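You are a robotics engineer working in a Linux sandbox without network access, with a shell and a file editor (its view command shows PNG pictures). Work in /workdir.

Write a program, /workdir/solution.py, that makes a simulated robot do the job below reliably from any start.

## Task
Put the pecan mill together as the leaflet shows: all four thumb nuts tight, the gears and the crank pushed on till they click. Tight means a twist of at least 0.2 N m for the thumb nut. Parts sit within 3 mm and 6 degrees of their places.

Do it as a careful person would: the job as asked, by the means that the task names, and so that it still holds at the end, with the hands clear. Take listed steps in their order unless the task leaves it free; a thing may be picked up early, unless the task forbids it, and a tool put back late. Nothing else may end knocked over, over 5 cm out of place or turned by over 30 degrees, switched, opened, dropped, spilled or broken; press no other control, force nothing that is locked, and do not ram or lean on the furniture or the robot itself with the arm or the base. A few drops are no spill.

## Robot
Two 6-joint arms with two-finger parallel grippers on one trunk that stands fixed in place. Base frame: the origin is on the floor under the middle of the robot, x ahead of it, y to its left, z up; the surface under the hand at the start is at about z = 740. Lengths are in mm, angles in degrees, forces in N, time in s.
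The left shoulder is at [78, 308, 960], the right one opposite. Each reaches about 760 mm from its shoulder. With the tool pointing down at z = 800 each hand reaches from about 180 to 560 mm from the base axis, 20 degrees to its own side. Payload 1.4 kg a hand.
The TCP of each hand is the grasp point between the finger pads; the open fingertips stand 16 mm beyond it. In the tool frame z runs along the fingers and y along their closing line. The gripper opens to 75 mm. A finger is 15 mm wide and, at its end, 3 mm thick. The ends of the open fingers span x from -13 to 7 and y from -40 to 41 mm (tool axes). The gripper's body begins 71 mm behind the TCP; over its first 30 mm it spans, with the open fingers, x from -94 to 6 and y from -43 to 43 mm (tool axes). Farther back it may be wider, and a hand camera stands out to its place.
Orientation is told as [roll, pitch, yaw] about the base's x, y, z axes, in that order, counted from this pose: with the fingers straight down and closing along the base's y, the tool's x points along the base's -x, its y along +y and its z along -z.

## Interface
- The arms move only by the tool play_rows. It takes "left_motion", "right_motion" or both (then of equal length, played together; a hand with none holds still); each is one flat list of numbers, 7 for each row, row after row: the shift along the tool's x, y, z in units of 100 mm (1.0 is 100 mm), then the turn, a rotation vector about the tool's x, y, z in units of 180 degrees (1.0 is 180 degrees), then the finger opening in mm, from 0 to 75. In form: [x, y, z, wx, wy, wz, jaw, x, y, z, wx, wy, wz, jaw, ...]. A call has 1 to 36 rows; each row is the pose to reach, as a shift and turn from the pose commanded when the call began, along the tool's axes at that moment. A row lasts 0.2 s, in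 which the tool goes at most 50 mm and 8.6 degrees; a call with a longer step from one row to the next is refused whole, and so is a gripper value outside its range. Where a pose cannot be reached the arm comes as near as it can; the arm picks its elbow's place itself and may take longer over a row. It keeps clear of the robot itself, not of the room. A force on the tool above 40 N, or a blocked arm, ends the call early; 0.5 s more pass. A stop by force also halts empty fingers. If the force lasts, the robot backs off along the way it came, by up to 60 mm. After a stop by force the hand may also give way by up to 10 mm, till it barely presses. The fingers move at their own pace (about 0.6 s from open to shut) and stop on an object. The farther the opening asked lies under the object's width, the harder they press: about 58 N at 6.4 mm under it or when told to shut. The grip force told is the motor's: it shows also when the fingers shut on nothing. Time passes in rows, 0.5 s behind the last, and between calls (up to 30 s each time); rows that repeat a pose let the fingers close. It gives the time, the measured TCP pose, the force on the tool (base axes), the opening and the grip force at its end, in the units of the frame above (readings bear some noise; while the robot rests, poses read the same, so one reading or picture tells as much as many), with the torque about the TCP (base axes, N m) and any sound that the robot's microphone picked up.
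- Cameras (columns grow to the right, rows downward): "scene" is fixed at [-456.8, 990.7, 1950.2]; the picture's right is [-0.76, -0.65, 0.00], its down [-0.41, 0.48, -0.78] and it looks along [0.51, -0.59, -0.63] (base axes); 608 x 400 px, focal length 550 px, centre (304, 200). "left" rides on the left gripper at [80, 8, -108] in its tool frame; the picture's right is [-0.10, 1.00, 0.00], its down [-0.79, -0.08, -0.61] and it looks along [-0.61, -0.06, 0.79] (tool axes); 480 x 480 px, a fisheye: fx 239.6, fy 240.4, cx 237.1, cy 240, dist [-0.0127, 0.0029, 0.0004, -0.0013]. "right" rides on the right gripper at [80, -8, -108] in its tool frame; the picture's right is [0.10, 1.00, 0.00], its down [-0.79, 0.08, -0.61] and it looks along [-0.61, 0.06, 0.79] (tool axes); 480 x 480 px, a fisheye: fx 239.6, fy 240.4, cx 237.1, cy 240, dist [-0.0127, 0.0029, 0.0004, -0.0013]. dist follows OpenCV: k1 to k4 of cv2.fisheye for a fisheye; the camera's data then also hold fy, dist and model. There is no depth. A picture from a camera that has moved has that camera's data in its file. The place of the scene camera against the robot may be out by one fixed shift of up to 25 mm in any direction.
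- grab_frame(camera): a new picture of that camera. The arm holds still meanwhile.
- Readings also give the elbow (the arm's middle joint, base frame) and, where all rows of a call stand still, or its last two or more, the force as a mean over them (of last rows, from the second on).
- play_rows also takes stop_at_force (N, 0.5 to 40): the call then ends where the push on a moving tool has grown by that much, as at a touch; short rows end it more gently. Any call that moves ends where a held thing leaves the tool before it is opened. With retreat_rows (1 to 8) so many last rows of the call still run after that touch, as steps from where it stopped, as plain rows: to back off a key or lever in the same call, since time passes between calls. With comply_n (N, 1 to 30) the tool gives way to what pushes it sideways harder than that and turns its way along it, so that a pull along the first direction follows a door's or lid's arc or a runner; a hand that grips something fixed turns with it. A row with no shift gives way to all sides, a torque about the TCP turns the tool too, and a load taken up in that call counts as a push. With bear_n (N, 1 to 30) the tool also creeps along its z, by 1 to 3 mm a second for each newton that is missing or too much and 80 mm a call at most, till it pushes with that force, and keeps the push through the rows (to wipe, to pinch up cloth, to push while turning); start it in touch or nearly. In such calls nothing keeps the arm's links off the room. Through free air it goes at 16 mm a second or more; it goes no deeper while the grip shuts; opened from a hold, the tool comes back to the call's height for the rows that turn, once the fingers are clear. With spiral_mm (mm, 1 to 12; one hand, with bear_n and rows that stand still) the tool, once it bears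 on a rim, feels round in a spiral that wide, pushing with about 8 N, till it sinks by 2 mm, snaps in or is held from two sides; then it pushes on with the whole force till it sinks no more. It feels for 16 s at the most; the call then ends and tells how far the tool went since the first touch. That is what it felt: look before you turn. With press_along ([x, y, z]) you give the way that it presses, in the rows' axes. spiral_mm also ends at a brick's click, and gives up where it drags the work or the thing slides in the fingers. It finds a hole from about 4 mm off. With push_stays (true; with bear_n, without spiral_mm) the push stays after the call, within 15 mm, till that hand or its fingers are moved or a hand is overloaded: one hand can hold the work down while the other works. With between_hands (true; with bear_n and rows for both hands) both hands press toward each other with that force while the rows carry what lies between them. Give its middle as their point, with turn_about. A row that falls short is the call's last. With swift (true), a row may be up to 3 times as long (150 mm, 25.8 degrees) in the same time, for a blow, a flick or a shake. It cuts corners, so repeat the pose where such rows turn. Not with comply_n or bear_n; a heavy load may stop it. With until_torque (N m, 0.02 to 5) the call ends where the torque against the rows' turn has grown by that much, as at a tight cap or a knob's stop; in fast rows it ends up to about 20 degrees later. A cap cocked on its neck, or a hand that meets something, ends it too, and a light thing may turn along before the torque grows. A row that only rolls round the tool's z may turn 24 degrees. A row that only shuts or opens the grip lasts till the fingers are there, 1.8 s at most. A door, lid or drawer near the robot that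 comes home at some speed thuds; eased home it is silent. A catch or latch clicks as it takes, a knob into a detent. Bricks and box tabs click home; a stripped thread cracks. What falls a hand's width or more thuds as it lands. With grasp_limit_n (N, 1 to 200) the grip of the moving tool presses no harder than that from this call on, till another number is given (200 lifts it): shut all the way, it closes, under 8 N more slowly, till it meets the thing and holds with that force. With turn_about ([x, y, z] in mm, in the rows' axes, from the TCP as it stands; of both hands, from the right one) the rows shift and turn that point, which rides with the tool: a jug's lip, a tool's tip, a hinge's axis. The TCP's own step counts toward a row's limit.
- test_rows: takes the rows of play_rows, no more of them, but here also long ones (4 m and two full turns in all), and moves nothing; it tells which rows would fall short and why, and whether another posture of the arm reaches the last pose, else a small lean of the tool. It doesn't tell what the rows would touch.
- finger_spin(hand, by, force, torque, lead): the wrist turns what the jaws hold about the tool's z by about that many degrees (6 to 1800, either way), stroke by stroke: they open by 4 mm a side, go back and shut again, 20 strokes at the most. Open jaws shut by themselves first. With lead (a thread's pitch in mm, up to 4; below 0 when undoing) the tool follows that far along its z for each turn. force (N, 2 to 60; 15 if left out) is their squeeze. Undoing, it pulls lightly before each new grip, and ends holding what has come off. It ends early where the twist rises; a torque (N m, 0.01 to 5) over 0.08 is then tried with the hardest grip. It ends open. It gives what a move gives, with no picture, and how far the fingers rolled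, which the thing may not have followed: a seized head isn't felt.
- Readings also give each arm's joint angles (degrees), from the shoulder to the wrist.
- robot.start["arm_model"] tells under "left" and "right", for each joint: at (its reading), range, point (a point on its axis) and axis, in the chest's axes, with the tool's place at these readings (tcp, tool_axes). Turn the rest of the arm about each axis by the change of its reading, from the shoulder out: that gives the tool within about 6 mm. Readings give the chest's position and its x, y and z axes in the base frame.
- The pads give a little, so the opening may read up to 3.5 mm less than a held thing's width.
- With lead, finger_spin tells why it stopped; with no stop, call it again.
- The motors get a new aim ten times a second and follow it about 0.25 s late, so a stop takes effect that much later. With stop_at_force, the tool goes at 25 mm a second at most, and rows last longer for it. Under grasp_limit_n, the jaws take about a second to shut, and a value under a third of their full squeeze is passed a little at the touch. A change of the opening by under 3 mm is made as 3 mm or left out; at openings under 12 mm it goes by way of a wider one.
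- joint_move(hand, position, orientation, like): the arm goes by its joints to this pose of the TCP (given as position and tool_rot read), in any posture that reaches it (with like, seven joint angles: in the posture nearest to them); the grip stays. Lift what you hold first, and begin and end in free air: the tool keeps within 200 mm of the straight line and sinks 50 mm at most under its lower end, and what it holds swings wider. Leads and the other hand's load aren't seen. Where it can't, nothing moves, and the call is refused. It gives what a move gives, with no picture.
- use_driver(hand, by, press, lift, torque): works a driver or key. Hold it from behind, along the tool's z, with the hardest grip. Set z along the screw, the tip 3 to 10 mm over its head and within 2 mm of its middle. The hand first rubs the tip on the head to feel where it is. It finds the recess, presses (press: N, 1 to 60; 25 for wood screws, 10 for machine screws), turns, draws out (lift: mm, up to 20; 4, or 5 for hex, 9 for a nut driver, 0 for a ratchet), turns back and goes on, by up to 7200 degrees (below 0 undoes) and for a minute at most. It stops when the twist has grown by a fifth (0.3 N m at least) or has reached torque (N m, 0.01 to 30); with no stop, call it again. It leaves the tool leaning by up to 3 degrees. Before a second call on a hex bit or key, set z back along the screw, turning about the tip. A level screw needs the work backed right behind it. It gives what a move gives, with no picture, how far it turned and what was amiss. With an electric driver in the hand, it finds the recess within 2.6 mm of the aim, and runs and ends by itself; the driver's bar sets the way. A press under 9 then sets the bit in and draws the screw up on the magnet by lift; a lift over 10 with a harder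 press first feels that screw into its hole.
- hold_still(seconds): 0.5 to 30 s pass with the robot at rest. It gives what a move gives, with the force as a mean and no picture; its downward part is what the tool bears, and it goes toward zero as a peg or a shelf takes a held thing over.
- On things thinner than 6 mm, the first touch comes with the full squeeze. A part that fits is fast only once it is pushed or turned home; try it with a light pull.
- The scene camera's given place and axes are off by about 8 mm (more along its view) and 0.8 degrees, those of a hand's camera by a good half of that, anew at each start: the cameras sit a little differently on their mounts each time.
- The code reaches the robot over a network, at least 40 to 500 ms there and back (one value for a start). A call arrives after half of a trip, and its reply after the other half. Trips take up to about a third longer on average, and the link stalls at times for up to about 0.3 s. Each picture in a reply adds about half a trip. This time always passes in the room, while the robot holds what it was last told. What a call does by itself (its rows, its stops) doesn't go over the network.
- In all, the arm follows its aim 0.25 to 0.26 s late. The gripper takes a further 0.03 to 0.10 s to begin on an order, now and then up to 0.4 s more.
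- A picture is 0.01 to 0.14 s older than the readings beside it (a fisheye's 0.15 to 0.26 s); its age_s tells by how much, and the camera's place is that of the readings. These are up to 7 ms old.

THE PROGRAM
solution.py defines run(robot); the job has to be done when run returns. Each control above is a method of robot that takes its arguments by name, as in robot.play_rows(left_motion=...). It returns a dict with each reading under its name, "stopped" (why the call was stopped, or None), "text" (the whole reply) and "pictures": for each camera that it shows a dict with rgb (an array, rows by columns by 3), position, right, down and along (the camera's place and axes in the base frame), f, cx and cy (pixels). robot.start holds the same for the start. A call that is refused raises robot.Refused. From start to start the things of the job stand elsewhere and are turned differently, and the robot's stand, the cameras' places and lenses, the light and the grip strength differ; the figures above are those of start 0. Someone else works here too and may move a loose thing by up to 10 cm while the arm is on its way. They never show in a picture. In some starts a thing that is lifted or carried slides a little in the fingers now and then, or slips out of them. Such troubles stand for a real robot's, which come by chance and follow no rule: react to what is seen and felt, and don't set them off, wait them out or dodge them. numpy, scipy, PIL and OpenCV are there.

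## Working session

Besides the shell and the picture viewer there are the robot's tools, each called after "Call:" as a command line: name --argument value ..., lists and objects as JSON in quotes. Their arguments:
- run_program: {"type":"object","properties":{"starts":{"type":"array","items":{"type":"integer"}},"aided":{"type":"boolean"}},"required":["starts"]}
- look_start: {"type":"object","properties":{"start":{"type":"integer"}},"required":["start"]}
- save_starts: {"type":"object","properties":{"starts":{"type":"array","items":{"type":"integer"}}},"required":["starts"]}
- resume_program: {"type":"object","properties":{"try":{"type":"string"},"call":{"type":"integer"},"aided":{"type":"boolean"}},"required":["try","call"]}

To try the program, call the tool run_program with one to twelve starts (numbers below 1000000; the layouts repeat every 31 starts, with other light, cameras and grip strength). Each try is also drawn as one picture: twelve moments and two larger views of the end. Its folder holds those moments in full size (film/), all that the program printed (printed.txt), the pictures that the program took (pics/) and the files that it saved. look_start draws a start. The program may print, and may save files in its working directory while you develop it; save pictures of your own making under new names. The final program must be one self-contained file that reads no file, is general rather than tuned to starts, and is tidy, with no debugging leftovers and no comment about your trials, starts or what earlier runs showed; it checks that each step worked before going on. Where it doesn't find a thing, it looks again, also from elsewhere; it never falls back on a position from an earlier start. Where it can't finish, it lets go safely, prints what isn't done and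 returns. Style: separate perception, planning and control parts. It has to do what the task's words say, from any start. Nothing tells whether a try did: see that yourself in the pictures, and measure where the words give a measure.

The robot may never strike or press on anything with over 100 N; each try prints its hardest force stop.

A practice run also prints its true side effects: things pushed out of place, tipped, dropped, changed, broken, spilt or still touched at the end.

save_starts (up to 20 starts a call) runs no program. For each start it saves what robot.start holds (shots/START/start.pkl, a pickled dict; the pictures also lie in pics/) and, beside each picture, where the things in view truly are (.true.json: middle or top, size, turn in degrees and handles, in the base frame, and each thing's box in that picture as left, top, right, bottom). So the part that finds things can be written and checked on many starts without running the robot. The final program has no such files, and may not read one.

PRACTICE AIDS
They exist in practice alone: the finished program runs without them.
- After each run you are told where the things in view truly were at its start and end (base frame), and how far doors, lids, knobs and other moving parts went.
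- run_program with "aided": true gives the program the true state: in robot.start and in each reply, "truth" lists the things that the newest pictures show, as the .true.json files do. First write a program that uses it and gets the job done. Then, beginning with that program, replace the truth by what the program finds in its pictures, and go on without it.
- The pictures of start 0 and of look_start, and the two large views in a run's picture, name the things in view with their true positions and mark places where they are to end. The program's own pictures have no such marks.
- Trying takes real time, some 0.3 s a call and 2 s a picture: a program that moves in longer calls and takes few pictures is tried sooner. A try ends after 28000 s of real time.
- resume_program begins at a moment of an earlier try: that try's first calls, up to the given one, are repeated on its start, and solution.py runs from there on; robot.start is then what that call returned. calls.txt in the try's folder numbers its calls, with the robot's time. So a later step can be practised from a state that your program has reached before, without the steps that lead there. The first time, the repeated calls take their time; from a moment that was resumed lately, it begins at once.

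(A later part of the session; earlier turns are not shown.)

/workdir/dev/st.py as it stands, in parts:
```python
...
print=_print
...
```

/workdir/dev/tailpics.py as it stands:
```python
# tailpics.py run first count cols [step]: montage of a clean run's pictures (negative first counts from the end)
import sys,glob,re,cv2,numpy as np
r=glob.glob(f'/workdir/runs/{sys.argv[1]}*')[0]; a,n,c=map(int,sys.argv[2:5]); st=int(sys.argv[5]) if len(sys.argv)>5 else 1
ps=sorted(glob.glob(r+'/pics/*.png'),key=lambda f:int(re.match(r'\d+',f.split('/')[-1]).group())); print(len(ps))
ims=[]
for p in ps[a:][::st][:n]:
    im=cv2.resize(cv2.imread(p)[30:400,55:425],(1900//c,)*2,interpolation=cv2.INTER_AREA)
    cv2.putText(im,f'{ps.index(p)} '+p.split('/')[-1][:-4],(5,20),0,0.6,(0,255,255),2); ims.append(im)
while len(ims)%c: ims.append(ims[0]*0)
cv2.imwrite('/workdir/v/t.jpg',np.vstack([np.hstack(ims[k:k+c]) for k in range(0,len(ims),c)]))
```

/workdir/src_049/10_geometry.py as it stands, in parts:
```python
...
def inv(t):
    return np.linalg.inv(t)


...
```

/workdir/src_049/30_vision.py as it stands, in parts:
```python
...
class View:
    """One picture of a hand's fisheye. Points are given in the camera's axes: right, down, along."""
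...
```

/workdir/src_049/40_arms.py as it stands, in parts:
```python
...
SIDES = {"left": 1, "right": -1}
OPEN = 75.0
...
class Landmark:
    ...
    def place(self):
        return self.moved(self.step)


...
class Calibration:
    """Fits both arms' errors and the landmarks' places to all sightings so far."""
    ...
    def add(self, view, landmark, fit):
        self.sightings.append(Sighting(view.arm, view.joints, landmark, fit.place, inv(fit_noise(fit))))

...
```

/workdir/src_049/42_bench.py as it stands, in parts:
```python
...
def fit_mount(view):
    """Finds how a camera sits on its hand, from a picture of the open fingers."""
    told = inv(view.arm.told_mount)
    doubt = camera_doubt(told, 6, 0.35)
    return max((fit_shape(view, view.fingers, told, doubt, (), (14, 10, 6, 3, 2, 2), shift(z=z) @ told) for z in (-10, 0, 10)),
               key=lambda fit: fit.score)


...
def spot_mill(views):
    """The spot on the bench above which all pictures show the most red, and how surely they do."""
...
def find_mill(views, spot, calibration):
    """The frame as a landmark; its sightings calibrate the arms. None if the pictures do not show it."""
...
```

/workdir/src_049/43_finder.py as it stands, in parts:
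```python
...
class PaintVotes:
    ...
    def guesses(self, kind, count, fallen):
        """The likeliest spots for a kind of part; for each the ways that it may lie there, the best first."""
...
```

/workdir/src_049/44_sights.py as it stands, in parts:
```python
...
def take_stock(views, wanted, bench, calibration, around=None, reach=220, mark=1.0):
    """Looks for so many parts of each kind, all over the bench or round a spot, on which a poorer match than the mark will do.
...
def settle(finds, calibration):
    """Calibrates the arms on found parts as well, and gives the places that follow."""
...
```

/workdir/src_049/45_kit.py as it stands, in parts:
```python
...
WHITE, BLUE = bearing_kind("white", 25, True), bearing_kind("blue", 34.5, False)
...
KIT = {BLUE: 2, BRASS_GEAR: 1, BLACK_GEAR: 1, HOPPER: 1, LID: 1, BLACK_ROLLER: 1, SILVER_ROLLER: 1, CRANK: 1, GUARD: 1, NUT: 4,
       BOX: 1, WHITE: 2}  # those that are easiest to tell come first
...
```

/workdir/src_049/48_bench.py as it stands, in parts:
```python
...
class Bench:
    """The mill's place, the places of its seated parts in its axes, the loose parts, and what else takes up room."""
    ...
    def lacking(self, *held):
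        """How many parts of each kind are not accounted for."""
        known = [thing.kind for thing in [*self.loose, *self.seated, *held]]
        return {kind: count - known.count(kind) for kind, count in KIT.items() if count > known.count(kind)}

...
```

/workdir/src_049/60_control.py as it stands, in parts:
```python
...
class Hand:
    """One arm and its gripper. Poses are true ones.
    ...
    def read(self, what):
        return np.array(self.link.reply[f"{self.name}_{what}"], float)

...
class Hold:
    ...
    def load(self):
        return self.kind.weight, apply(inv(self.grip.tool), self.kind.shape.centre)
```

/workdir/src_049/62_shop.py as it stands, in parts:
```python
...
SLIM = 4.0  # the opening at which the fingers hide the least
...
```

View /workdir/v/t1.jpg

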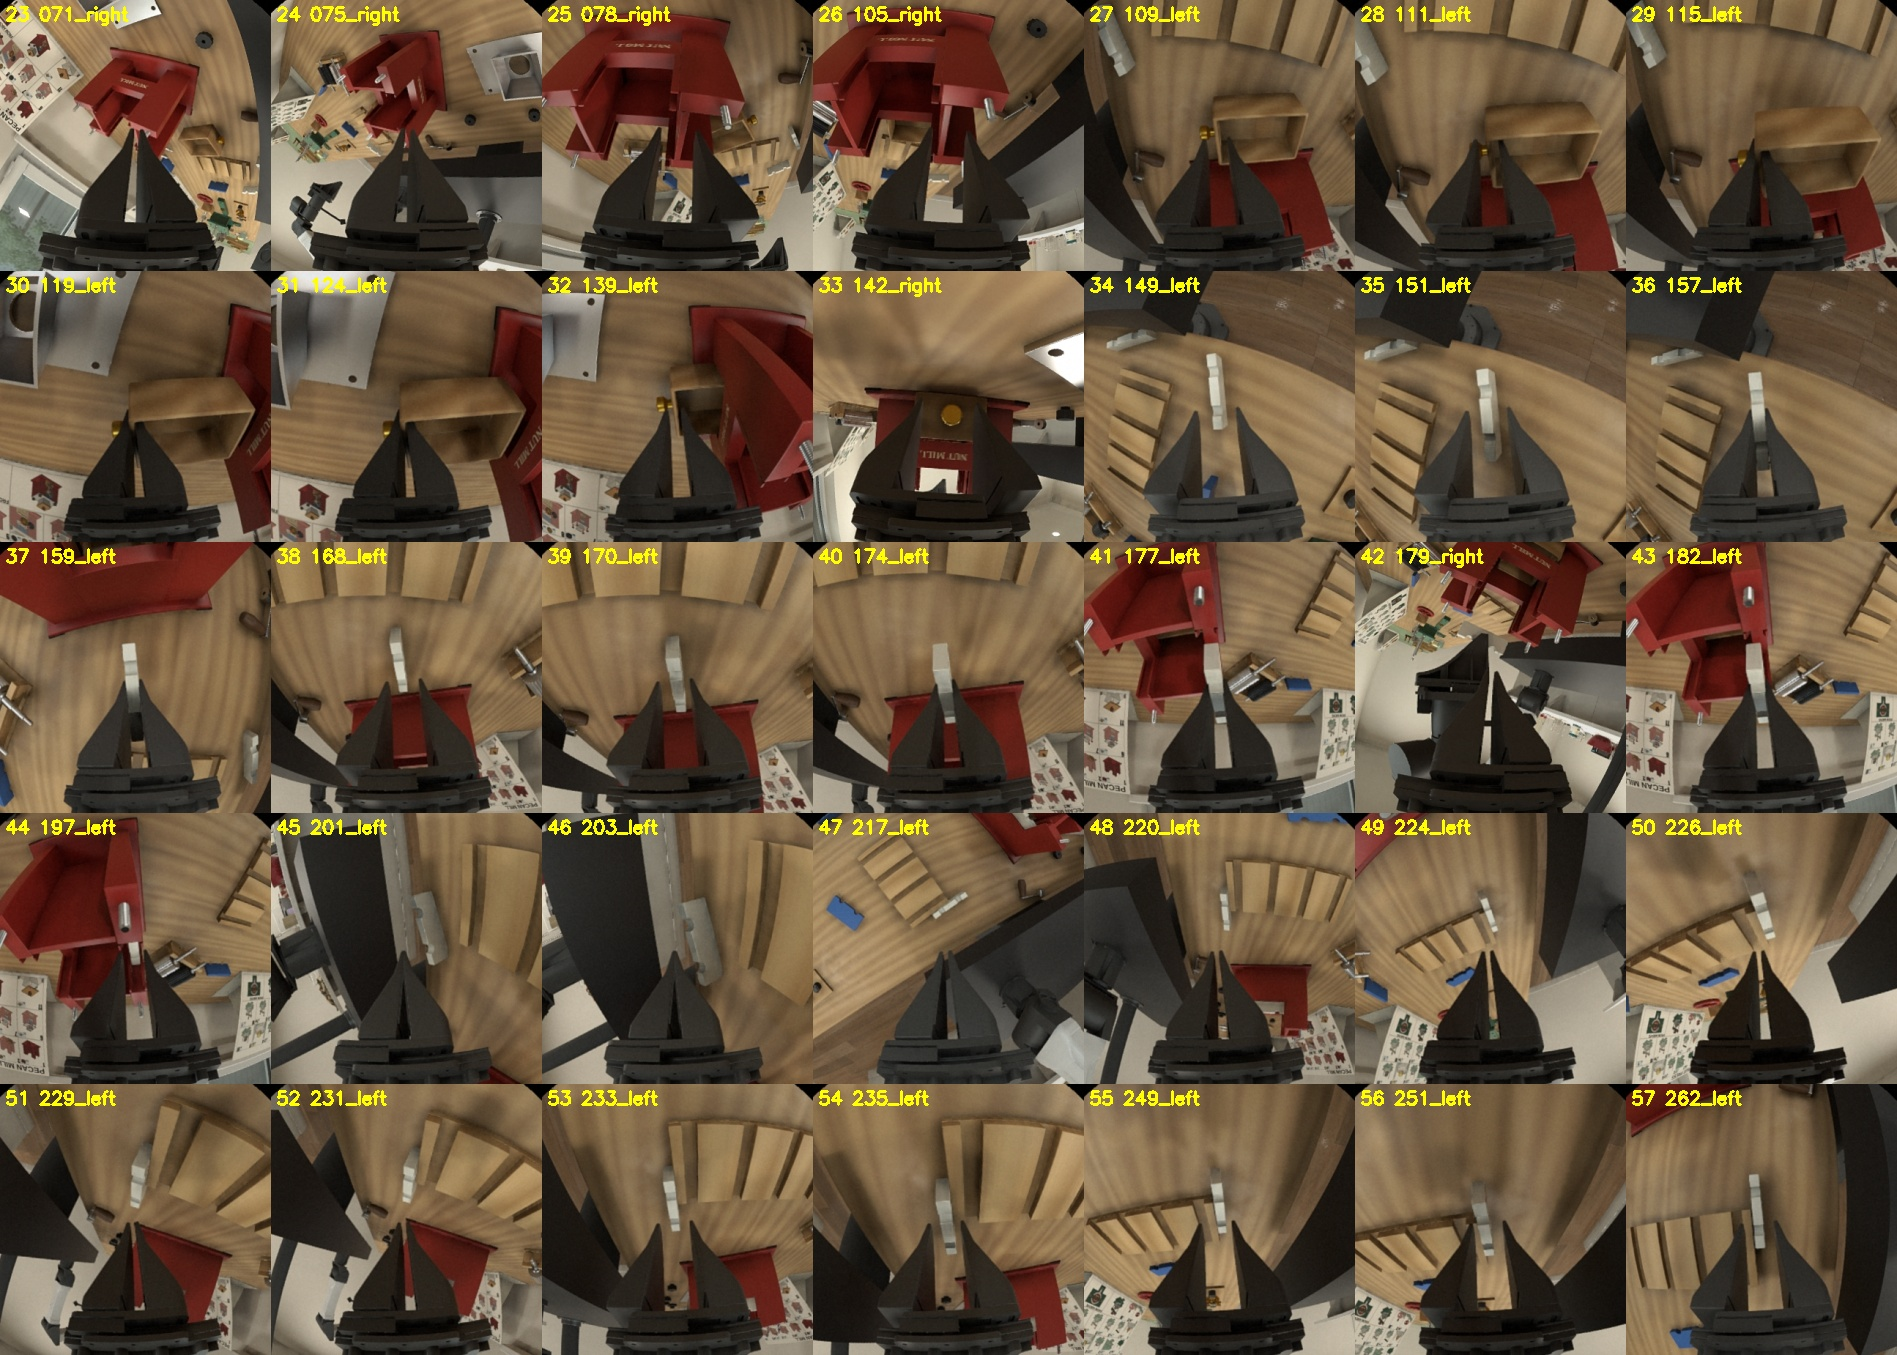

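```bash
cd /workdir; sed -n 1,75p src/30_vision.py; cat dev/st.py; cat dev/dry.py; cat src/42_bench.py
```

```text
# ---------------------------------------------------------------- perception: pictures and edge fitting

def camera_pose(picture):
    axes = np.column_stack([picture[k] for k in ("right", "down", "along")])
    return pose(picture["position"], Rotation.from_matrix(axes).as_matrix())


def pixel_grid(columns, rows):
    return np.dstack(np.meshgrid(np.arange(columns), np.arange(rows)))


class View:
    """One picture of a hand's fisheye. Points are given in the camera's axes: right, down, along."""

    def __init__(self, picture, arm, width):
        self.rgb = cv2.GaussianBlur(np.asarray(picture["rgb"], np.uint8), (0, 0), 0.7)
        self.focal = np.array([picture["f"], picture["fy"]])
        self.centre = np.array([picture["cx"], picture["cy"]])
        self.dist = picture["dist"]
        self.size = np.array(self.rgb.shape[1::-1])
        self.arm, self.joints = arm, solve(arm.side, camera_pose(picture) @ inv(arm.told_mount))
        self.fingers = hand_shape(round(width))

    @property
    def camera(self):
        return self.arm.tool(self.joints) @ self.arm.mount

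    @property
    def hand(self):
        """The hand as a screen: a shape, its place in the camera's axes, and a margin."""
        return self.fingers, inv(self.arm.mount), 1.5

    @cached_property
    def open_sight(self):
        """The pixels that lie within the lens's circle and are not taken by the hand."""
        mask = cv2.dilate(silhouette(self, *self.hand[:2]), np.ones((7, 7))) == 0
        pixels = pixel_grid(*self.size)
        return mask & self.covers(pixels) & (self.rays(pixels) @ self.arm.mount[2, :3] > 0.2)

    def on_plane(self, pixels, z=TABLE):
        """Where the rays of pixels meet a level plane; far away for rays that do not."""
        camera = self.camera
        rays = self.rays(pixels) @ camera[:3, :3].T
        return camera[:3, 3] + rays * ((z - camera[2, 3]) / np.minimum(rays[..., 2:], -0.02))

    @cached_property
    def _tint(self):
        red, green, blue = np.moveaxis(np.log(np.float32(self.rgb) + 8), 2, 0)
        tint = np.dstack([(red + green + blue) / 3, red - green, blue - green])
        coarse, spots = tint[::4, ::4], self.on_plane(pixel_grid(*self.size)[::4, ::4])
        bench = self.open_sight[::4, ::4] & (abs(spots[..., 0] - 550) < 400) & (abs(spots[..., 1]) < 900)
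        like = bench & (abs(coarse[..., 1] - 0.27) < 0.22) & (coarse[..., 2] < -0.12)
        wood = np.median(coarse[like | (like.sum() < 50)], axis=0)
        for blur in (14, 7):
            weight = np.float32(bench * np.exp(-0.5 * np.sum(((coarse - wood) / (0.35, 0.05, 0.08)) ** 2, axis=2)))[..., None]
            wood = cv2.GaussianBlur(coarse * weight, (0, 0), blur) + 0.02 * wood
            wood /= cv2.GaussianBlur(weight, (0, 0), blur)[..., None] + 0.02
        return np.int8(np.clip(60 * (tint - cv2.resize(wood, tuple(self.size))), -127, 127))

    def tint(self, window):
        """How much lighter, redder and bluer than the bench's wood around it each pixel is (logarithms)."""
        return self._tint[window] / np.float32(60)

    def _stretch(self, angle):
        return np.polyval(list(self.dist[::-1]) + [1], angle * angle)

    def project(self, points):
        off = np.hypot(points[..., 0], points[..., 1]) + 1e-9
        angle = np.minimum(np.arctan2(off, points[..., 2]), 1.5)
        return self.centre + self.focal * points[..., :2] * (angle * self._stretch(angle) / off)[..., None]

    def rays(self, pixels):
        flat = (np.asarray(pixels, float) - self.centre) / self.focal
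        off = np.linalg.norm(flat, axis=-1, keepdims=True) + 1e-9
        angle = off
# load a dev state offline:  shop=state('033_start96',2)
import sys,glob,types,os
os.chdir('/workdir')
M=types.ModuleType('solution'); sys.modules['solution']=M
src='\n'.join(open(f).read() for f in sorted(glob.glob('/workdir/src/*.py')))+open('/workdir/dev/w.py').read()
exec(compile(src,'sol','exec'),globals())
def log(*a,**k): print(*[_f(x) for x in a])
def note(*a): pass
print=_print
def state(run,k): return _load(None,glob.glob(f'/workdir/runs/{run}*/state{k:02d}.z')[0])[0]
# kinematic dry run of the real control flow with perfect perception:  dry.py [n...]
exec(open('/workdir/dev/st.py').read())
import pickle
K={k.name:k for k in KIT}; OUT=[]; RNG=np.random.default_rng(int(os.environ.get('SEED',0)))
def log(*a,trace=False):
    if a[0] in('take','lay','hand over','rake','shove','drag','put back','TROUBLE','insert','FAILED'): OUT.append(' '.join(_f(x) for x in a[:5 if a[0] in('shove','take') else 3 if a[0] in ('lay','rake') else 2]).replace('.0',''))
    if a[0]=='  braces' and a[1]==0: OUT.append('NOBRACE')
def print(*a): pass
class L:
    heard=''; clicked=False
class FH(Hand):
    def __init__(s,name,arm): s.name,s.side,s.jaw,s.hold,s.arm=name,SIDES[name],OPEN,None,arm; s.aim=s.goal=s.j=PARK.copy(); s.trim=np.zeros(6); s.bumps=[]; s.lookouts=[]; s.adrift=False; s.w=OPEN; s.stop=6
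    joints=property(lambda s:s.j); width=property(lambda s:s.w)
    def read(s,w): return np.zeros(3)
    def play(s,aims,jaw=None):
        s.j=s.aim=np.clip(s.goal,LIMITS[:,0],LIMITS[:,1])
        if jaw is not None: s.jaw=float(np.ravel(jaw)[-1]); s.w=s.jaw or s.stop
    def look(s): return types.SimpleNamespace(arm=s.arm)
def sight_part(view,kind,place,things,doubt): return place,1.3
_seize=seize
def seize(hand,pick,tool): hand.stop=pick.grip.width; m=_seize(hand,pick,tool); return m+np.r_[RNG.normal(0,1.2,3),0,RNG.normal(0,1),0]
def feel_down(shop,pick,tool,rel): return tool
def check_hold(hand,view): return False
def look_from_aside(*a): pass
def confirm(*a): pass
def look_at_seat(shop,view,seat,wanted): return shop.bench.mill,pose_step(inv(wanted)@shop.bench.seated[seat])
Shop.look_at_mill=lambda s,h,v,a=3,b=1: s.bench.mill@(flat_pose(*RNG.normal(0,2.5,2),RNG.normal(0,1.5)) if a==8 else shift(*RNG.normal(0,1.5,3)))
Insertion.feel_in=lambda s:(s.move_to(0),True)[1]; Insertion.is_captive=lambda s:True
def press_against(shop,ins,brace):
    h=shop.other(ins.hand)
    if brace is not None: grasp_mill(shop,h,brace,BRACE_JAW,50); h.release(BRACE_JAW)
    shop.link.clicked=True
_put=put_in
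def put_in(shop,seat): shop.link.clicked=False; _put(shop,seat)
Strokes.run_down=lambda s:setattr(s,'turned',6.5); Strokes.tighten=lambda s,n:True
_rake=plan_rake; PEND=[]
def plan_rake(arms,b,part):
    r=_rake(arms,b,part)
    if r: PEND.append((part.kind,shift(*.8*r.step)@part.place))
    return r
_pb=put_back
def put_back(shop,hand): PEND.append((hand.hold.kind,hand.hold.part.place)); _pb(shop,hand)
_rec=recover
def recover(shop,c):
    t=c[-1]
    if isinstance(t,PartAstray): PEND.append((t.part.kind,t.part.place))
    _rec(shop,c)
def _search(s,spots,views=None):
    while PEND:
        k,p=PEND.pop()
        if k in s.lacking(): s.bench.add(k,p)
Shop.search=_search
_take=take
def take(shop,pick):
    if not np.isfinite(bench_strains(pick.arm,[pick.grip],pick.place[None],shop.bench.clutter,slack=pick.jaw-pick.grip.width)).all(): OUT.append('CLUT '+pick.part.kind.name)
    return _take(shop,pick)
def true_seat(*a): return ""
def dev_askew(*a): pass
def one(n):
    if n>150: s0=state(f'*start{n}',1); arms,b=s0.arms,s0.bench
    else:
        A,M,P,B=pickle.load(open(f'/workdir/data/full{n}.pkl','rb')); arms=[Arm(s,a[0]) for s,a in zip((1,-1),A)]
        for a,(mo,e) in zip(arms,A): a.errors=e
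        b=Bench(M)
        for k,pl in P: b.add(K[k],pl)
        b.chart(B>.5)
    OUT.clear(); PEND.clear()
    for k,c in b.lacking().items():
        OUT.append(f'LACK {k.name}')
    s=object.__new__(Shop); s.link=L(); s.hands=[FH(nm,a) for nm,a in zip(SIDES,arms)]; s.arms=arms; s.bench=b; s.chance=np.random.default_rng(0)
    s.calibration=types.SimpleNamespace(doubt=lambda v,p:0); t=time.process_time(); fails=0
    for name,step,*args in list(steps())[1:]:
        if step in(put_in,screw_down) and args[0] not in b.seated and args[0].kind in s.lacking() and not any(p.kind is args[0].kind for p in b.loose): b.seated[args[0]]=args[0].place; continue
        try: attempt(s,step,*args)
        except Trouble as e:
            log('FAILED',name); fails+=1; break
        except Exception: OUT.append('CRASH '+traceback.format_exc()[-400:]); fails+=1; break
    open(f'/workdir/data/dry{n}.txt','w').write('\n'.join(OUT)); c=lambda w:sum(o.startswith(w) for o in OUT)
    _print(n,'FAIL'*fails,b.mill[:2,3].round(),round(yaw_of(b.mill)),f"take {c('take')} meet {c('hand over')} drag {c('drag')} rake {c('rake')} t{time.process_time()-t:.0f}",[o[8:60] if o[0]=='T' else o for o in OUT if o.startswith(('TROUBLE','FAILED','CRASH','NOBRACE','LACK','CLUT'))][:6],flush=True)
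if __name__=='__main__':
    import multiprocessing as mp
    with mp.Pool(int(os.environ.get('J',2))) as p: p.map(one,[int(a) for a in sys.argv[1:]] or range(62,93),1)
# ---------------------------------------------------------------- perception: the mill and the parts on the bench

def fit_mount(view):
    """Finds how a camera sits on its hand, from a picture of the open fingers."""
    told = inv(view.arm.told_mount)
    doubt = camera_doubt(told, 6, 0.35)
    return max((fit_shape(view, view.fingers, told, doubt, (), (14, 10, 6, 3, 2, 2), shift(z=z) @ told) for z in (-10, 0, 10)),
               key=lambda fit: fit.score)


def redness(view):
    red, green, _ = np.moveaxis(np.float32(view.rgb), 2, 0)
    return np.clip(((red - green) / (red + green + 12) - 0.25) * 10, -1, 1) * view.open_sight


def bench_grid(pitch, z=TABLE, low=(100, -720), high=(900, 720)):
    return np.stack(np.meshgrid(np.arange(low[0], high[0], pitch), np.arange(low[1], high[1], pitch), z, indexing="ij"), -1)


def spot_mill(views):
    """The spot on the bench above which all pictures show the most red, and how surely they do."""
    grid = bench_grid(12, TABLE + np.array([30, 70, 110]))
    votes = sum(view.sample(view.project(apply(inv(view.camera), grid)), redness(view)) for view in views)
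    votes = cv2.GaussianBlur(votes.mean(axis=2) / len(views), (0, 0), 3)
    best = np.unravel_index(votes.argmax(), votes.shape)
    return grid[best][0] * (1, 1, 0) + TABLE * Z, votes[best]


def upright(place, z=TABLE):
    return flat_pose(*place[:2, 3], yaw_of(place), z)


def outline_mill(views, spot):
    """The frame's place at which its outline covers the red of the pictures best, but for a half turn."""
    evidence = [redness(view) for view in views]

    def judge(place):
        slid = [slide_onto(view, FRAME, inv(view.camera) @ place, red, 36) for view, red in zip(views, evidence)]
        moved = np.median([(view.camera @ seen)[:3, 3] for view, (seen, _) in zip(views, slid)], axis=0)
        return sum(cover for _, cover in slid), flat_pose(*moved[:2], yaw_of(place), TABLE)

    place = pose(spot)
    for turns in (range(0, 180, 15), (-8, -4, 0, 4, 8)):
        place = max((judge(place @ spin(Z, a)) for a in turns), key=lambda found: found[0])[1]
    return place


def fit_mill(view, place, doubt, screens=(), search=True):
    """Fits the frame in one picture, near a place on the bench."""
    guess, screens = inv(view.camera) @ place, [view.hand, *screens]
    best = fit_shape(view, FRAME, guess, doubt, screens, (6, 4, 3, 2))
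    for roll in (0, -4, 4) if search else ():
        if best.score < 0.55:
            start = slide_onto(view, FRAME, pose(rotation=turn(guess[:3, 3], roll)) @ guess, redness(view), 40)[0]
            best = max(best, fit_shape(view, FRAME, guess, doubt, screens, (12, 8, 5, 3, 2, 2), start), key=lambda f: f.score)
    return best


def find_mill(views, spot, calibration):
    """The frame as a landmark; its sightings calibrate the arms. None if the pictures do not show it."""
    rough, doubt = outline_mill(views, spot), spread(25, 25, 25, 5, 5, 6)
    trials = [[fit_mill(view, rough @ spin(Z, a), doubt) for view in views] for a in (0, 180)]
    fits = max(trials, key=lambda fits: sum(fit.score ** 2 for fit in fits))
    good = [(view, fit) for view, fit in zip(views, fits) if fit.score > 0.4]
    if len(good) < 3:
        return None
    mill = Landmark(upright(good[0][0].camera @ good[0][1].place))
    for view, fit in good:
        calibration.add(view, mill, fit)
    calibration.solve(5)
    return mill
```

```bash
cd /workdir; ls runs/049_start233/pics | grep png | tr '\n' ' '; python3 dev/tailpics.py 049_start233 0 70 10; cp v/t.jpg v/t1.jpg
```

```text
000_left.png 000_right.png 000_scene.png 003_left.png 007_right.png 009_left.png 012_left.png 016_left.png 019_left.png 022_left.png 024_left.png 028_right.png 031_right.png 035_right.png 038_right.png 041_right.png 043_right.png 047_left.png 051_left.png 054_left.png 057_left.png 062_right.png 064_right.png 068_right.png 071_right.png 075_left.png 079_left.png 081_left.png 085_right.png 087_right.png 090_right.png 095_left.png 097_left.png 099_left.png 101_left.png 104_left.png 106_left.png 111_right.png 113_right.png 115_right.png 119_left.png 124_right.png 126_right.png 132_right.png 135_right.png 143_right.png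 145_right.png 149_right.png 154_right.png 156_right.png 164_right.png 166_right.png 171_right.png 175_right.png 178_right.png 186_right.png 188_right.png 193_right.png 195_right.png 202_right.png 205_right.png 209_right.png 213_right.png 215_right.png 225_left.png 227_left.png 235_left.png 237_left.png 245_left.png 278_left.png 282_right.png 299_right.png 301_right.png 303_right.png 308_right.png 310_right.png 322_right.png 324_right.png 326_right.png 328_right.png 331_right.png 333_right.png 335_right.png 337_right.png 339_right.png 343_right.png 345_right.png 356_left.png 358_left.png 362_left.png 364_left.png 367_left.png 381_left.png 384_left.png 390_left.png 392_left.png 396_left.png 403_left.png 406_left.png 409_left.png 413_left.png 416_left.png 418_left.png 420_left.png 422_left.png 424_left.png 428_left.png 430_left.png 432_right.png 439_left.png 457_left.png 459_left.png 461_left.png 472_left.png 474_left.png 484_left.png 486_left.png 498_left.png 500_left.png 510_left.png 512_left.png 523_left.png 525_left.png 537_left.png 541_left.png 543_left.png 553_left.png 555_left.png 564_left.png 566_left.png 569_left.png 571_left.png 578_left.png 580_left.png 134
```

View /workdir/v/t1.jpg

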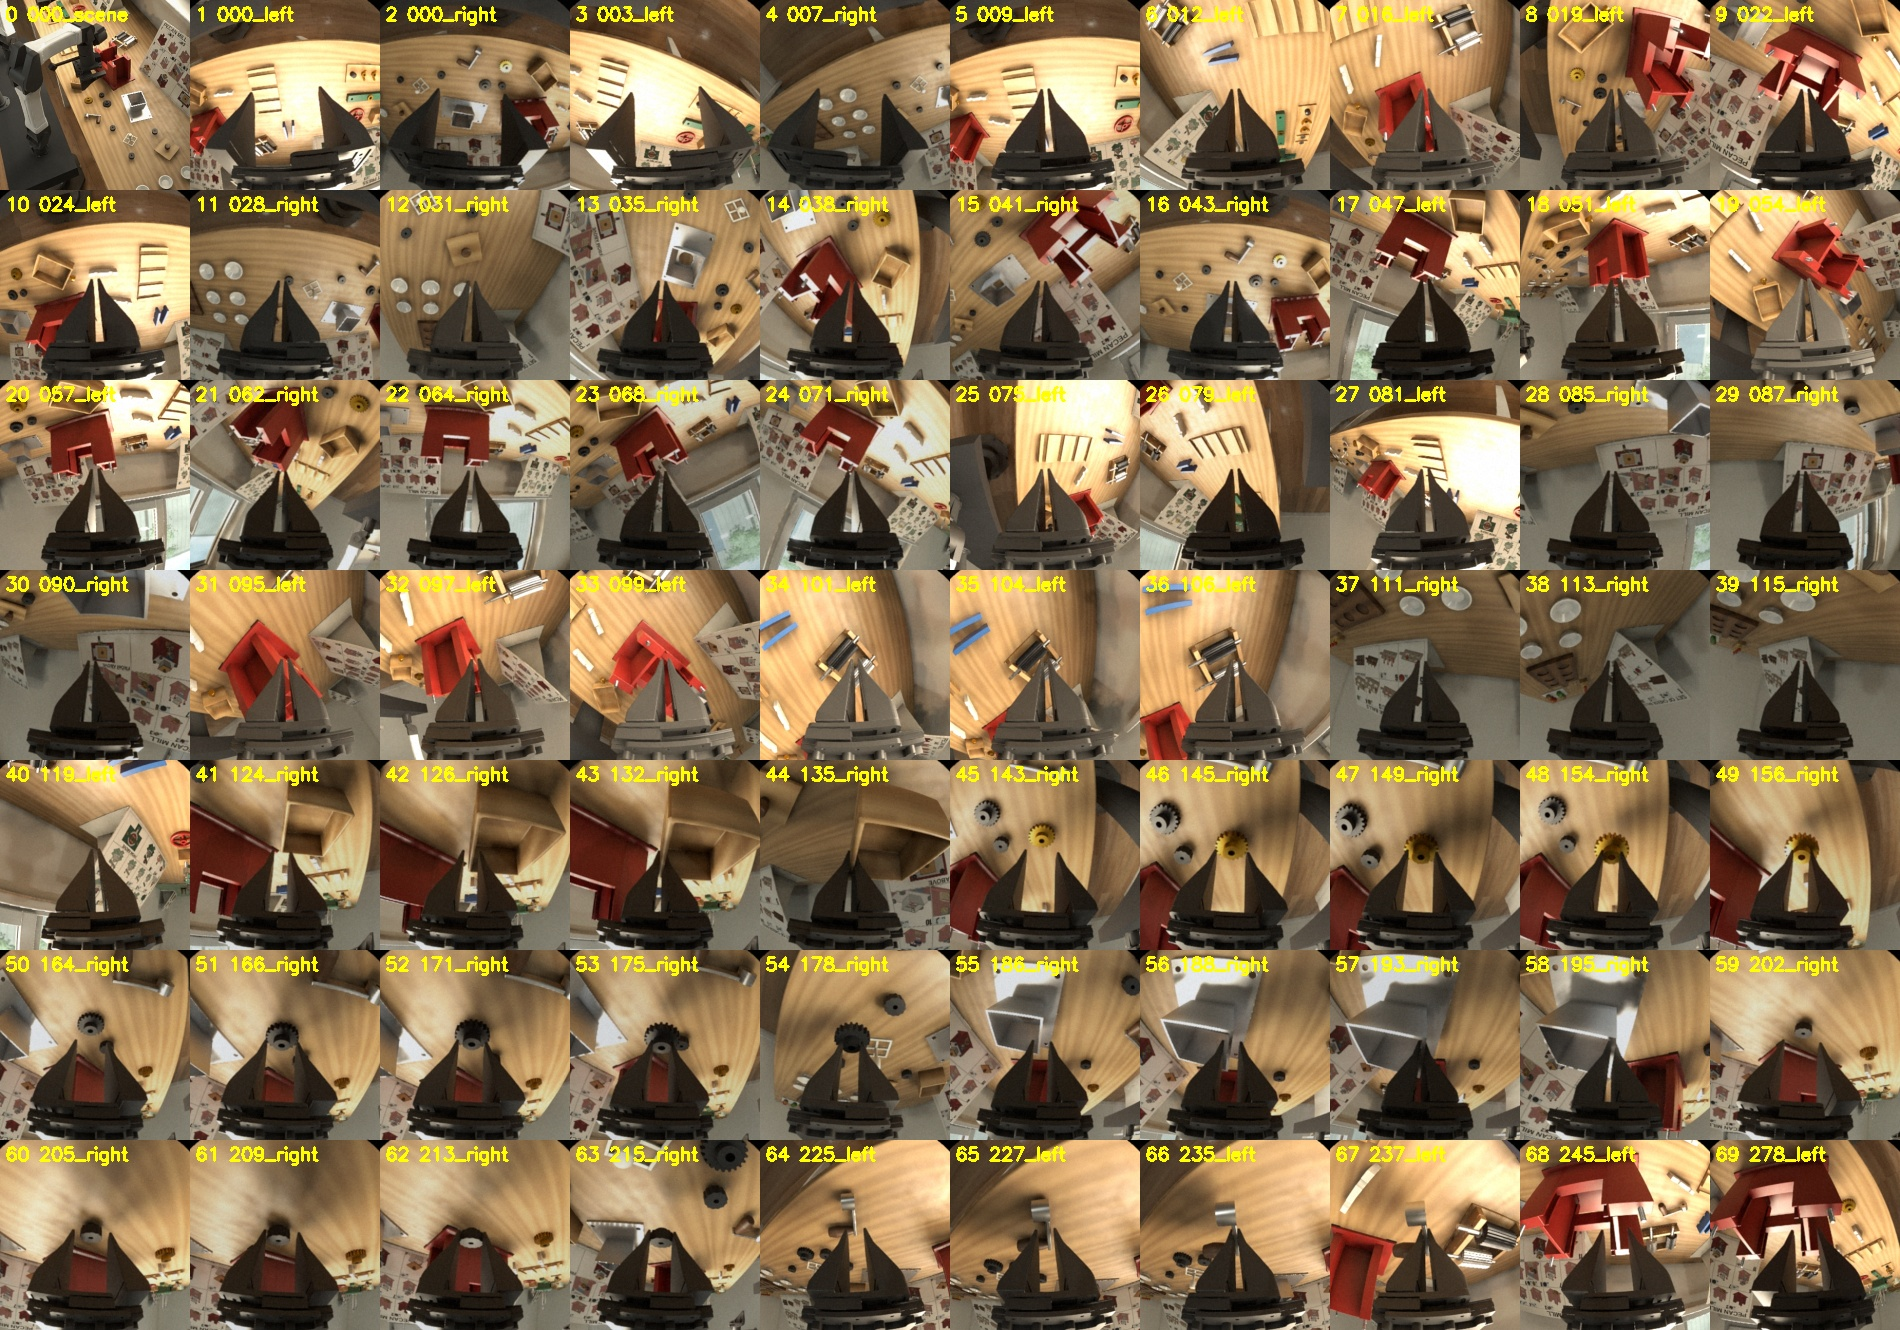

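```bash
cd /workdir; sed -n 1,60p src/40_arms.py | head -5; grep -n "class Arm" -A32 src/40_arms.py; cat > dev/replay.py <<'EOF'
# replay of a clean run's survey from its saved pictures:  from replay import *
exec(open('/workdir/dev/st.py').read())
import json,re,pickle
from PIL import Image
def pics(run):
    r=glob.glob(f'/workdir/runs/{run}*')[0]; out=[]
    for p in sorted(glob.glob(r+'/pics/*.png'),key=lambda f:int(re.match(r'\d+',f.split('/')[-1]).group())):
        if 'scene' in p: continue
        d=json.load(open(p[:-3]+'json')); d['rgb']=np.array(Image.open(p).convert('RGB')); d['name']=p.split('/')[-1][:-4]; out.append(d)
    return out
EOF
grep -n "told_mount" src/*.py; python3 - <<'EOF'
import pickle
s=pickle.load(open('/workdir/shots/'+sorted(__import__('os').listdir('/workdir/shots'))[0]+'/start.pkl','rb')); print(s.keys())
EOF
```

```text
# ---------------------------------------------------------------- the arms: kinematics and calibration

SIDES = {"left": 1, "right": -1}
OPEN = 75.0
LIMITS = np.array([[-148, 173], [-46, 118], [2, 175], [-88, 88], [2, 178], [-118, 118]], float)
73:class Arm:
74-    """Where a hand truly is for given readings. Its errors: joint offsets, two sags and a step of the tool."""
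75-
76-    EXPECTED = np.r_[0, -0.3, -1.6, 0, 0, 0, 0.25, 1.4, np.zeros(6)]
77-    DOUBT = np.r_[1.5, 1.5, 1.5, 2.5, 2.5, 2.5, 0.15, 0.5, 1.0, 0.7, 1.0, 0.2, 0.2, 0.3]
78-
79-    def __init__(self, side, mount):
80-        self.side, self.errors = side, self.EXPECTED.copy()
81-        self.told_mount = self.mount = mount
82-
83-    @staticmethod
84-    def _offsets(joints, errors):
85-        angles = np.radians(np.cumsum(joints[..., 1:4], axis=-1))
86-        fore = np.sin(angles[..., 1] - FOREARM_BEND) + 0.5 * np.sin(angles[..., 2]) * np.sin(np.radians(joints[..., 4]))
87-        offsets = np.zeros(joints.shape) + errors[:6]
88-        offsets[..., 1] += errors[6] * (1.5 * np.sin(angles[..., 0]) + fore)
89-        offsets[..., 2] += errors[7] * fore
90-        return offsets
91-
92-    def tool(self, joints, errors=None):
93-        errors = self.errors if errors is None else errors
94-        return chain(self.side, joints + self._offsets(joints, errors))[1] @ step_pose(errors[8:])
95-
96-    def joints(self, tool):
97-        true = solve(self.side, tool @ inv(step_pose(self.errors[8:])))
98-        return true - self._offsets(true - self._offsets(true, self.errors), self.errors)
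99-
100-
101-def camera_doubt(place, millimetres, degrees):
102-    """The doubt about a thing's place, in its own axes, that comes from a doubt about the camera's."""
103-    carry = adjoint(inv(place))
104-    return carry @ spread(*[millimetres] * 3, *[degrees] * 3) @ carry.T
105-
src/30_vision.py:21:        self.arm, self.joints = arm, solve(arm.side, camera_pose(picture) @ inv(arm.told_mount))
src/40_arms.py:81:        self.told_mount = self.mount = mount
src/42_bench.py:5:    told = inv(view.arm.told_mount)
dict_keys(['stopped', 'text', 'time', 'left_position', 'left_tool_rot', 'left_force', 'left_wrist_torque', 'left_grip_width', 'left_gripper_force', 'left_joint angles', 'left_elbow', 'right_position', 'right_tool_rot', 'right_force', 'right_wrist_torque', 'right_grip_width', 'right_gripper_force', 'right_joint angles', 'right_elbow', 'chest position', 'chest axes', 'pictures', 'arm_model'])
```

Call:
save_starts --starts '[233,219]'

```text
shots/233: start.pkl, pics/000_scene.true.json, pics/000_right.true.json, pics/000_left.true.json
shots/219: start.pkl, pics/000_scene.true.json, pics/000_right.true.json, pics/000_left.true.json
```

```bash
cd /workdir; cat >> dev/replay.py <<'EOF'
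def truth(n):
    T={}
    for f in glob.glob(f'/workdir/shots/{n}/pics/*.true.json'):
        d=json.load(open(f)); d=d if isinstance(d,list) else d.get('things',d)
        for t in d: T[t['name'],tuple(np.round(t.get('middle',t.get('top'))))]=t
    return T
def setup(run,n,first_close,last_close):
    st=pickle.load(open(f'/workdir/shots/{n}/start.pkl','rb')); P=pics(run)
    link=types.SimpleNamespace(reply=st); hands={nm:Hand(link,nm) for nm in SIDES}; arms=[h.arm for h in hands.values()]
    V=[View(p,hands[p['name'].split('_')[1]].arm,OPEN if k<4 else SLIM) for k,p in enumerate(P)]
    for a in arms: a.mount=inv(max((fit_mount(v) for v in V[:4] if v.arm is a),key=lambda f:f.score).place)
    cal=Calibration(arms); spot=spot_mill(V[:first_close])[0]
    mill=find_mill(V[first_close:last_close],spot,cal)
    return V,cal,mill,arms
EOF
cat > dev/r233.py <<'EOF'
exec(open('/workdir/dev/replay.py').read())
for k in sorted(truth(233)):
    if 'bear' in k[0] or 'rack' in k[0]: print(k)
V,cal,mill,arms=setup('049_start233',233,16,24)
print(mill.place[:3,3])
_ex=examine
def examine(guesses,*a):
    f=_ex(guesses,*a)
    if f.kind is WHITE: print('   ex',round(guesses[0].score,2),f.place[:3,3].round(),f.place[:3,2].round(1),round(f.score,2),[round(x.score,2) for _,x in f.sightings])
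    return f
finds,doubt=take_stock(V[:24],KIT,Bench(mill.place),cal)
for f in finds: print(f.kind.name,f.place[:3,3].round(),round(f.score,2))
print(np.round(doubt))
places=settle(finds,cal); b=Bench(mill.place)
for f,p in zip(finds,places): b.add(f.kind,p)
for n,mark in ((33,1),(40,.96)):
    if not b.lacking(): break
    print(n,[k.name for k in b.lacking()])
    finds,doubt=take_stock(V[:n],b.lacking(),b,cal,None,mark=mark)
    for f in finds: print(f.kind.name,f.place[:3,3].round(),round(f.score,2)); b.add(f.kind,f.place)
    print(np.round(doubt))
EOF
OMP_NUM_THREADS=1 python3 dev/r233.py
```

```text
AttributeError: 'NoneType' object has no attribute 'rint'

The above exception was the direct cause of the following exception:

Traceback (most recent call last):
  File "/workdir/dev/r233.py", line 2, in <module>
    for k in sorted(truth(233)):
                    ~~~~~^^^^^
  File "<string>", line 15, in truth
TypeError: loop of ufunc does not support argument 0 of type NoneType which has no callable rint method
```

```bash
cd /workdir; python3 - <<'EOF'
import json,glob
for n in (233,219):
  for f in glob.glob(f'/workdir/shots/{n}/pics/*.true.json'):
    d=json.load(open(f)); 
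    L=d if isinstance(d,list) else d.get('things')
    for t in L:
        if 'bear' in t['name'] or 'rack' in t['name']: print(n,f[-18:-10],{k:v for k,v in t.items() if k!='box'})
EOF
sed -i '2,3d' dev/r233.py; OMP_NUM_THREADS=1 python3 dev/r233.py
```

```text
233 00_scene {'name': 'white bearing', 'centre': [483.0, 258.0, 752.0], 'size': [78.0, 10.0, 25.0], 'yaw': -107.0, 'tilt': 0, 'foot_top_z': [740.0, 765.0]}
233 00_scene {'name': 'blue bearing', 'centre': [586.0, 445.0, 757.0], 'size': [78.0, 10.0, 34.0], 'yaw': -5.0, 'tilt': 0, 'foot_top_z': [740.0, 775.0]}
233 00_scene {'name': 'white bearing', 'centre': [377.0, 212.0, 752.0], 'size': [78.0, 10.0, 25.0], 'yaw': -94.0, 'tilt': 0, 'foot_top_z': [740.0, 765.0]}
233 00_scene {'name': 'blue bearing', 'centre': [589.0, 412.0, 757.0], 'size': [78.0, 10.0, 34.0], 'yaw': -176.0, 'tilt': 0, 'foot_top_z': [740.0, 775.0]}
233 00_right {'name': 'white bearing', 'centre': [483.0, 258.0, 752.0], 'size': [78.0, 10.0, 25.0], 'yaw': -107.0, 'tilt': 0, 'foot_top_z': [740.0, 765.0]}
233 00_right {'name': 'blue bearing', 'centre': [586.0, 445.0, 757.0], 'size': [78.0, 10.0, 34.0], 'yaw': -5.0, 'tilt': 0, 'foot_top_z': [740.0, 775.0]}
233 00_right {'name': 'white bearing', 'centre': [377.0, 212.0, 752.0], 'size': [78.0, 10.0, 25.0], 'yaw': -94.0, 'tilt': 0, 'foot_top_z': [740.0, 765.0]}
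233 00_right {'name': 'blue bearing', 'centre': [589.0, 412.0, 757.0], 'size': [78.0, 10.0, 34.0], 'yaw': -176.0, 'tilt': 0, 'foot_top_z': [740.0, 775.0]}
233 000_left {'name': 'white bearing', 'centre': [483.0, 258.0, 752.0], 'size': [78.0, 10.0, 25.0], 'yaw': -107.0, 'tilt': 0, 'foot_top_z': [740.0, 765.0]}
233 000_left {'name': 'blue bearing', 'centre': [586.0, 445.0, 757.0], 'size': [78.0, 10.0, 34.0], 'yaw': -5.0, 'tilt': 0, 'foot_top_z': [740.0, 775.0]}
233 000_left {'name': 'white bearing', 'centre': [377.0, 212.0, 752.0], 'size': [78.0, 10.0, 25.0], 'yaw': -94.0, 'tilt': 0, 'foot_top_z': [740.0, 765.0]}
233 000_left {'name': 'blue bearing', 'centre': [589.0, 412.0, 757.0], 'size': [78.0, 10.0, 34.0], 'yaw': -176.0, 'tilt': 0, 'foot_top_z': [740.0, 775.0]}
219 00_scene {'name': 'white bearing', 'centre': [173.0, 321.0, 752.0], 'size': [78.0, 10.0, 25.0], 'yaw': -68.0, 'tilt': 0, 'foot_top_z': [740.0, 765.0]}
219 00_scene {'name': 'blue bearing', 'centre': [343.0, 502.0, 757.0], 'size': [78.0, 10.0, 34.0], 'yaw': 9.0, 'tilt': 0, 'foot_top_z': [740.0, 775.0]}
219 00_scene {'name': 'white bearing', 'centre': [204.0, 468.0, 752.0], 'size': [78.0, 10.0, 25.0], 'yaw': 25.0, 'tilt': 0, 'foot_top_z': [740.0, 765.0]}
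219 00_scene {'name': 'blue bearing', 'centre': [545.0, 416.0, 757.0], 'size': [78.0, 10.0, 34.0], 'yaw': -87.0, 'tilt': 0, 'foot_top_z': [740.0, 775.0]}
219 00_right {'name': 'white bearing', 'centre': [173.0, 321.0, 752.0], 'size': [78.0, 10.0, 25.0], 'yaw': -68.0, 'tilt': 0, 'foot_top_z': [740.0, 765.0]}
219 00_right {'name': 'blue bearing', 'centre': [343.0, 502.0, 757.0], 'size': [78.0, 10.0, 34.0], 'yaw': 9.0, 'tilt': 0, 'foot_top_z': [740.0, 775.0]}
219 00_right {'name': 'white bearing', 'centre': [204.0, 468.0, 752.0], 'size': [78.0, 10.0, 25.0], 'yaw': 25.0, 'tilt': 0, 'foot_top_z': [740.0, 765.0]}
219 00_right {'name': 'blue bearing', 'centre': [545.0, 416.0, 757.0], 'size': [78.0, 10.0, 34.0], 'yaw': -87.0, 'tilt': 0, 'foot_top_z': [740.0, 775.0]}
219 000_left {'name': 'white bearing', 'centre': [173.0, 321.0, 752.0], 'size': [78.0, 10.0, 25.0], 'yaw': -68.0, 'tilt': 0, 'foot_top_z': [740.0, 765.0]}
219 000_left {'name': 'blue bearing', 'centre': [343.0, 502.0, 757.0], 'size': [78.0, 10.0, 34.0], 'yaw': 9.0, 'tilt': 0, 'foot_top_z': [740.0, 775.0]}
219 000_left {'name': 'white bearing', 'centre': [204.0, 468.0, 752.0], 'size': [78.0, 10.0, 25.0], 'yaw': 25.0, 'tilt': 0, 'foot_top_z': [740.0, 765.0]}
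219 000_left {'name': 'blue bearing', 'centre': [545.0, 416.0, 757.0], 'size': [78.0, 10.0, 34.0], 'yaw': -87.0, 'tilt': 0, 'foot_top_z': [740.0, 775.0]}
[523.9  70.4 740. ]
   ex 0.59 [ 160. -228.  745.] [-1.  0.  0.] 0.0 []
   ex 0.57 [332. 381. 744.] [ 1.  0. -0.] 0.87 [np.float64(0.33), np.float64(0.59), np.float64(0.55), np.float64(0.63), np.float64(0.56)]
   ex 0.54 [ 160. -392.  745.] [-1.  0.  0.] 0.0 []
   ex 0.54 [ 560. -585.  745.] [ 1.  -0.3  0. ] 0.0 []
   ex 0.53 [ 469. -602.  745.] [0.9 0.5 0. ] 0.0 []
   ex 0.53 [ 357. -582.  745.] [ 0.9 -0.5  0. ] 0.0 []
   ex 0.51 [ 743. -329.  740.] [-0.  0.  1.] 0.84 [np.float64(0.42), np.float64(0.43), np.float64(0.42), np.float64(0.47), np.float64(0.45)]
   ex 0.5 [ 595. -672.  745.] [-0.3 -1.   0. ] 0.0 []
   ex 0.5 [ 491. -672.  745.] [-0.3 -1.   0. ] 0.0 []
   ex 0.49 [ 376. -672.  740.] [0. 0. 1.] 0.0 []
   ex 0.47 [674. 597. 742.] [-0.  0.  1.] 0.68 [np.float64(0.38), np.float64(0.46), np.float64(0.4), np.float64(0.46), np.float64(0.37)]
blue bearing [584. 426. 738.] 1.17
blue bearing [579. 458. 739.] 1.13
brass gear [341. -53. 740.] 1.16
black gear [ 415. -112.  740.] 1.18
hopper [ 539. -183.  740.] 1.34
hopper lid [ 555. -456.  740.] 1.13
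black roller [676. 329. 768.] 1.33
silver roller [701. 265. 768.] 1.39
crank [ 300. -139.  751.] 1.21
finger guard [ 431. -345.  740.] 1.55
thumb nut [410. -52. 740.] 1.16
thumb nut [ 400. -425.  740.] 1.13
thumb nut [ 384. -259.  740.] 1.11
thumb nut [ 547. -356.  740.] 1.09
catch box [352.  91. 740.] 1.25
[[ 332.  381.  744.]
 [ 743. -329.  740.]]
33 ['white bearing']
   ex 0.65 [481. 265. 739.] [ 0. -0.  1.] 1.32 [np.float64(0.71), np.float64(0.65), np.float64(0.79), np.float64(0.54), np.float64(0.64)]
   ex 0.57 [ 148. -216.  740.] [0. 0. 1.] 0.0 []
   ex 0.55 [ 460. -603.  745.] [1.  0.3 0. ] 0.0 []
   ex 0.54 [ 353. -582.  745.] [ 0.9 -0.5  0. ] 0.0 []
   ex 0.53 [ 552. -589.  745.] [ 1.  -0.3  0. ] 0.0 []
   ex 0.52 [334. 373. 742.] [ 1.  0. -0.] 0.92 [np.float64(0.27), np.float64(0.59), np.float64(0.6), np.float64(0.57), np.float64(0.55)]
   ex 0.49 [ 740. -331.  741.] [ 0. -0.  1.] 0.83 [np.float64(0.34), np.float64(0.42), np.float64(0.33), np.float64(0.42), np.float64(0.43)]
   ex 0.49 [ 382. -669.  745.] [-0.5 -0.9  0. ] 0.0 []
   ex 0.47 [ 490. -673.  745.] [-0.5 -0.9  0. ] 0.0 []
   ex 0.47 [ 587. -672.  745.] [-0.3 -1.   0. ] 0.0 []
   ex 0.47 [ 88. 340. 745.] [ 1. -0.  0.] 0.0 []
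   ex 0.46 [373. 218. 738.] [-0.  0.  1.] 1.19 [np.float64(0.77), np.float64(0.72), np.float64(0.59), np.float64(0.75), np.float64(0.65)]
white bearing [481. 265. 739.] 1.32
white bearing [373. 218. 738.] 1.19
[]
```

```bash
cd /workdir; sed -i 's/((33,1),(40,.96))/((36,1),(40,.96))/' dev/r233.py; OMP_NUM_THREADS=1 python3 dev/r233.py | sed 's/np.float64//g' | tail -32; python3 dev/tailpics.py 049_start233 70 40 8; cp v/t.jpg v/t1.jpg
```

```text
thumb nut [ 547. -356.  740.] 1.09
catch box [352.  91. 740.] 1.25
[[ 332.  381.  744.]
 [ 743. -329.  740.]]
36 ['white bearing']
   ex 0.68 [481. 265. 739.] [ 0. -0.  1.] 1.32 [(0.71), (0.65), (0.62), (0.79), (0.53)]
   ex 0.57 [ 148. -216.  740.] [0. 0. 1.] 0.0 []
   ex 0.55 [ 460. -603.  745.] [1.  0.3 0. ] 0.0 []
   ex 0.54 [ 353. -582.  745.] [ 0.9 -0.5  0. ] 0.0 []
   ex 0.53 [ 552. -589.  745.] [ 1.  -0.3  0. ] 0.0 []
   ex 0.52 [334. 373. 742.] [ 1. -0. -0.] 0.92 [(0.59), (0.6), (0.58), (0.44), (0.55)]
   ex 0.5 [808. 547. 745.] [ 0.  1. -0.] 0.95 [(0.33), (0.63), (0.54), (0.54), (0.36)]
   ex 0.49 [ 740. -331.  741.] [ 0. -0.  1.] 0.83 [(0.34), (0.42), (0.33), (0.42), (0.43)]
   ex 0.49 [ 382. -669.  745.] [-0.5 -0.9  0. ] 0.0 []
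   ex 0.47 [696. 556. 740.] [0. 0. 1.] 0.0 []
   ex 0.47 [ 490. -673.  745.] [-0.5 -0.9  0. ] 0.0 []
   ex 0.47 [677. 591. 742.] [-0. -0.  1.] 0.74 [(0.37), (0.48), (0.5), (0.46), (0.37)]
   ex 0.47 [ 587. -672.  745.] [-0.3 -1.   0. ] 0.0 []
white bearing [481. 265. 739.] 1.32
[[808. 547. 745.]]
40 ['white bearing']
   ex 0.58 [ 480. -603.  745.] [-1.   0.3  0. ] 0.0 []
   ex 0.57 [ 552. -600.  745.] [ 1. -0.  0.] 0.0 []
   ex 0.57 [ 148. -216.  740.] [0. 0. 1.] 0.0 []
   ex 0.54 [ 353. -582.  745.] [ 0.9 -0.5  0. ] 0.0 []
   ex 0.53 [ 552. -697.  745.] [ 1.  -0.3  0. ] 0.0 []
   ex 0.53 [669. 588. 741.] [-0.  0.  1.] 0.74 [(0.38), (0.38), (0.49), (0.48), (0.46)]
   ex 0.52 [334. 373. 742.] [ 1. -0. -0.] 0.92 [(0.59), (0.6), (0.58), (0.44), (0.55)]
   ex 0.52 [ 488. -697.  745.] [-1.  -0.3  0. ] 0.0 []
   ex 0.49 [ 376. -696.  745.] [-1.  0.  0.] 0.0 []
   ex 0.49 [ 740. -331.  741.] [ 0. -0.  1.] 0.83 [(0.34), (0.42), (0.33), (0.42), (0.43)]
[[334. 373. 742.]]
134
```

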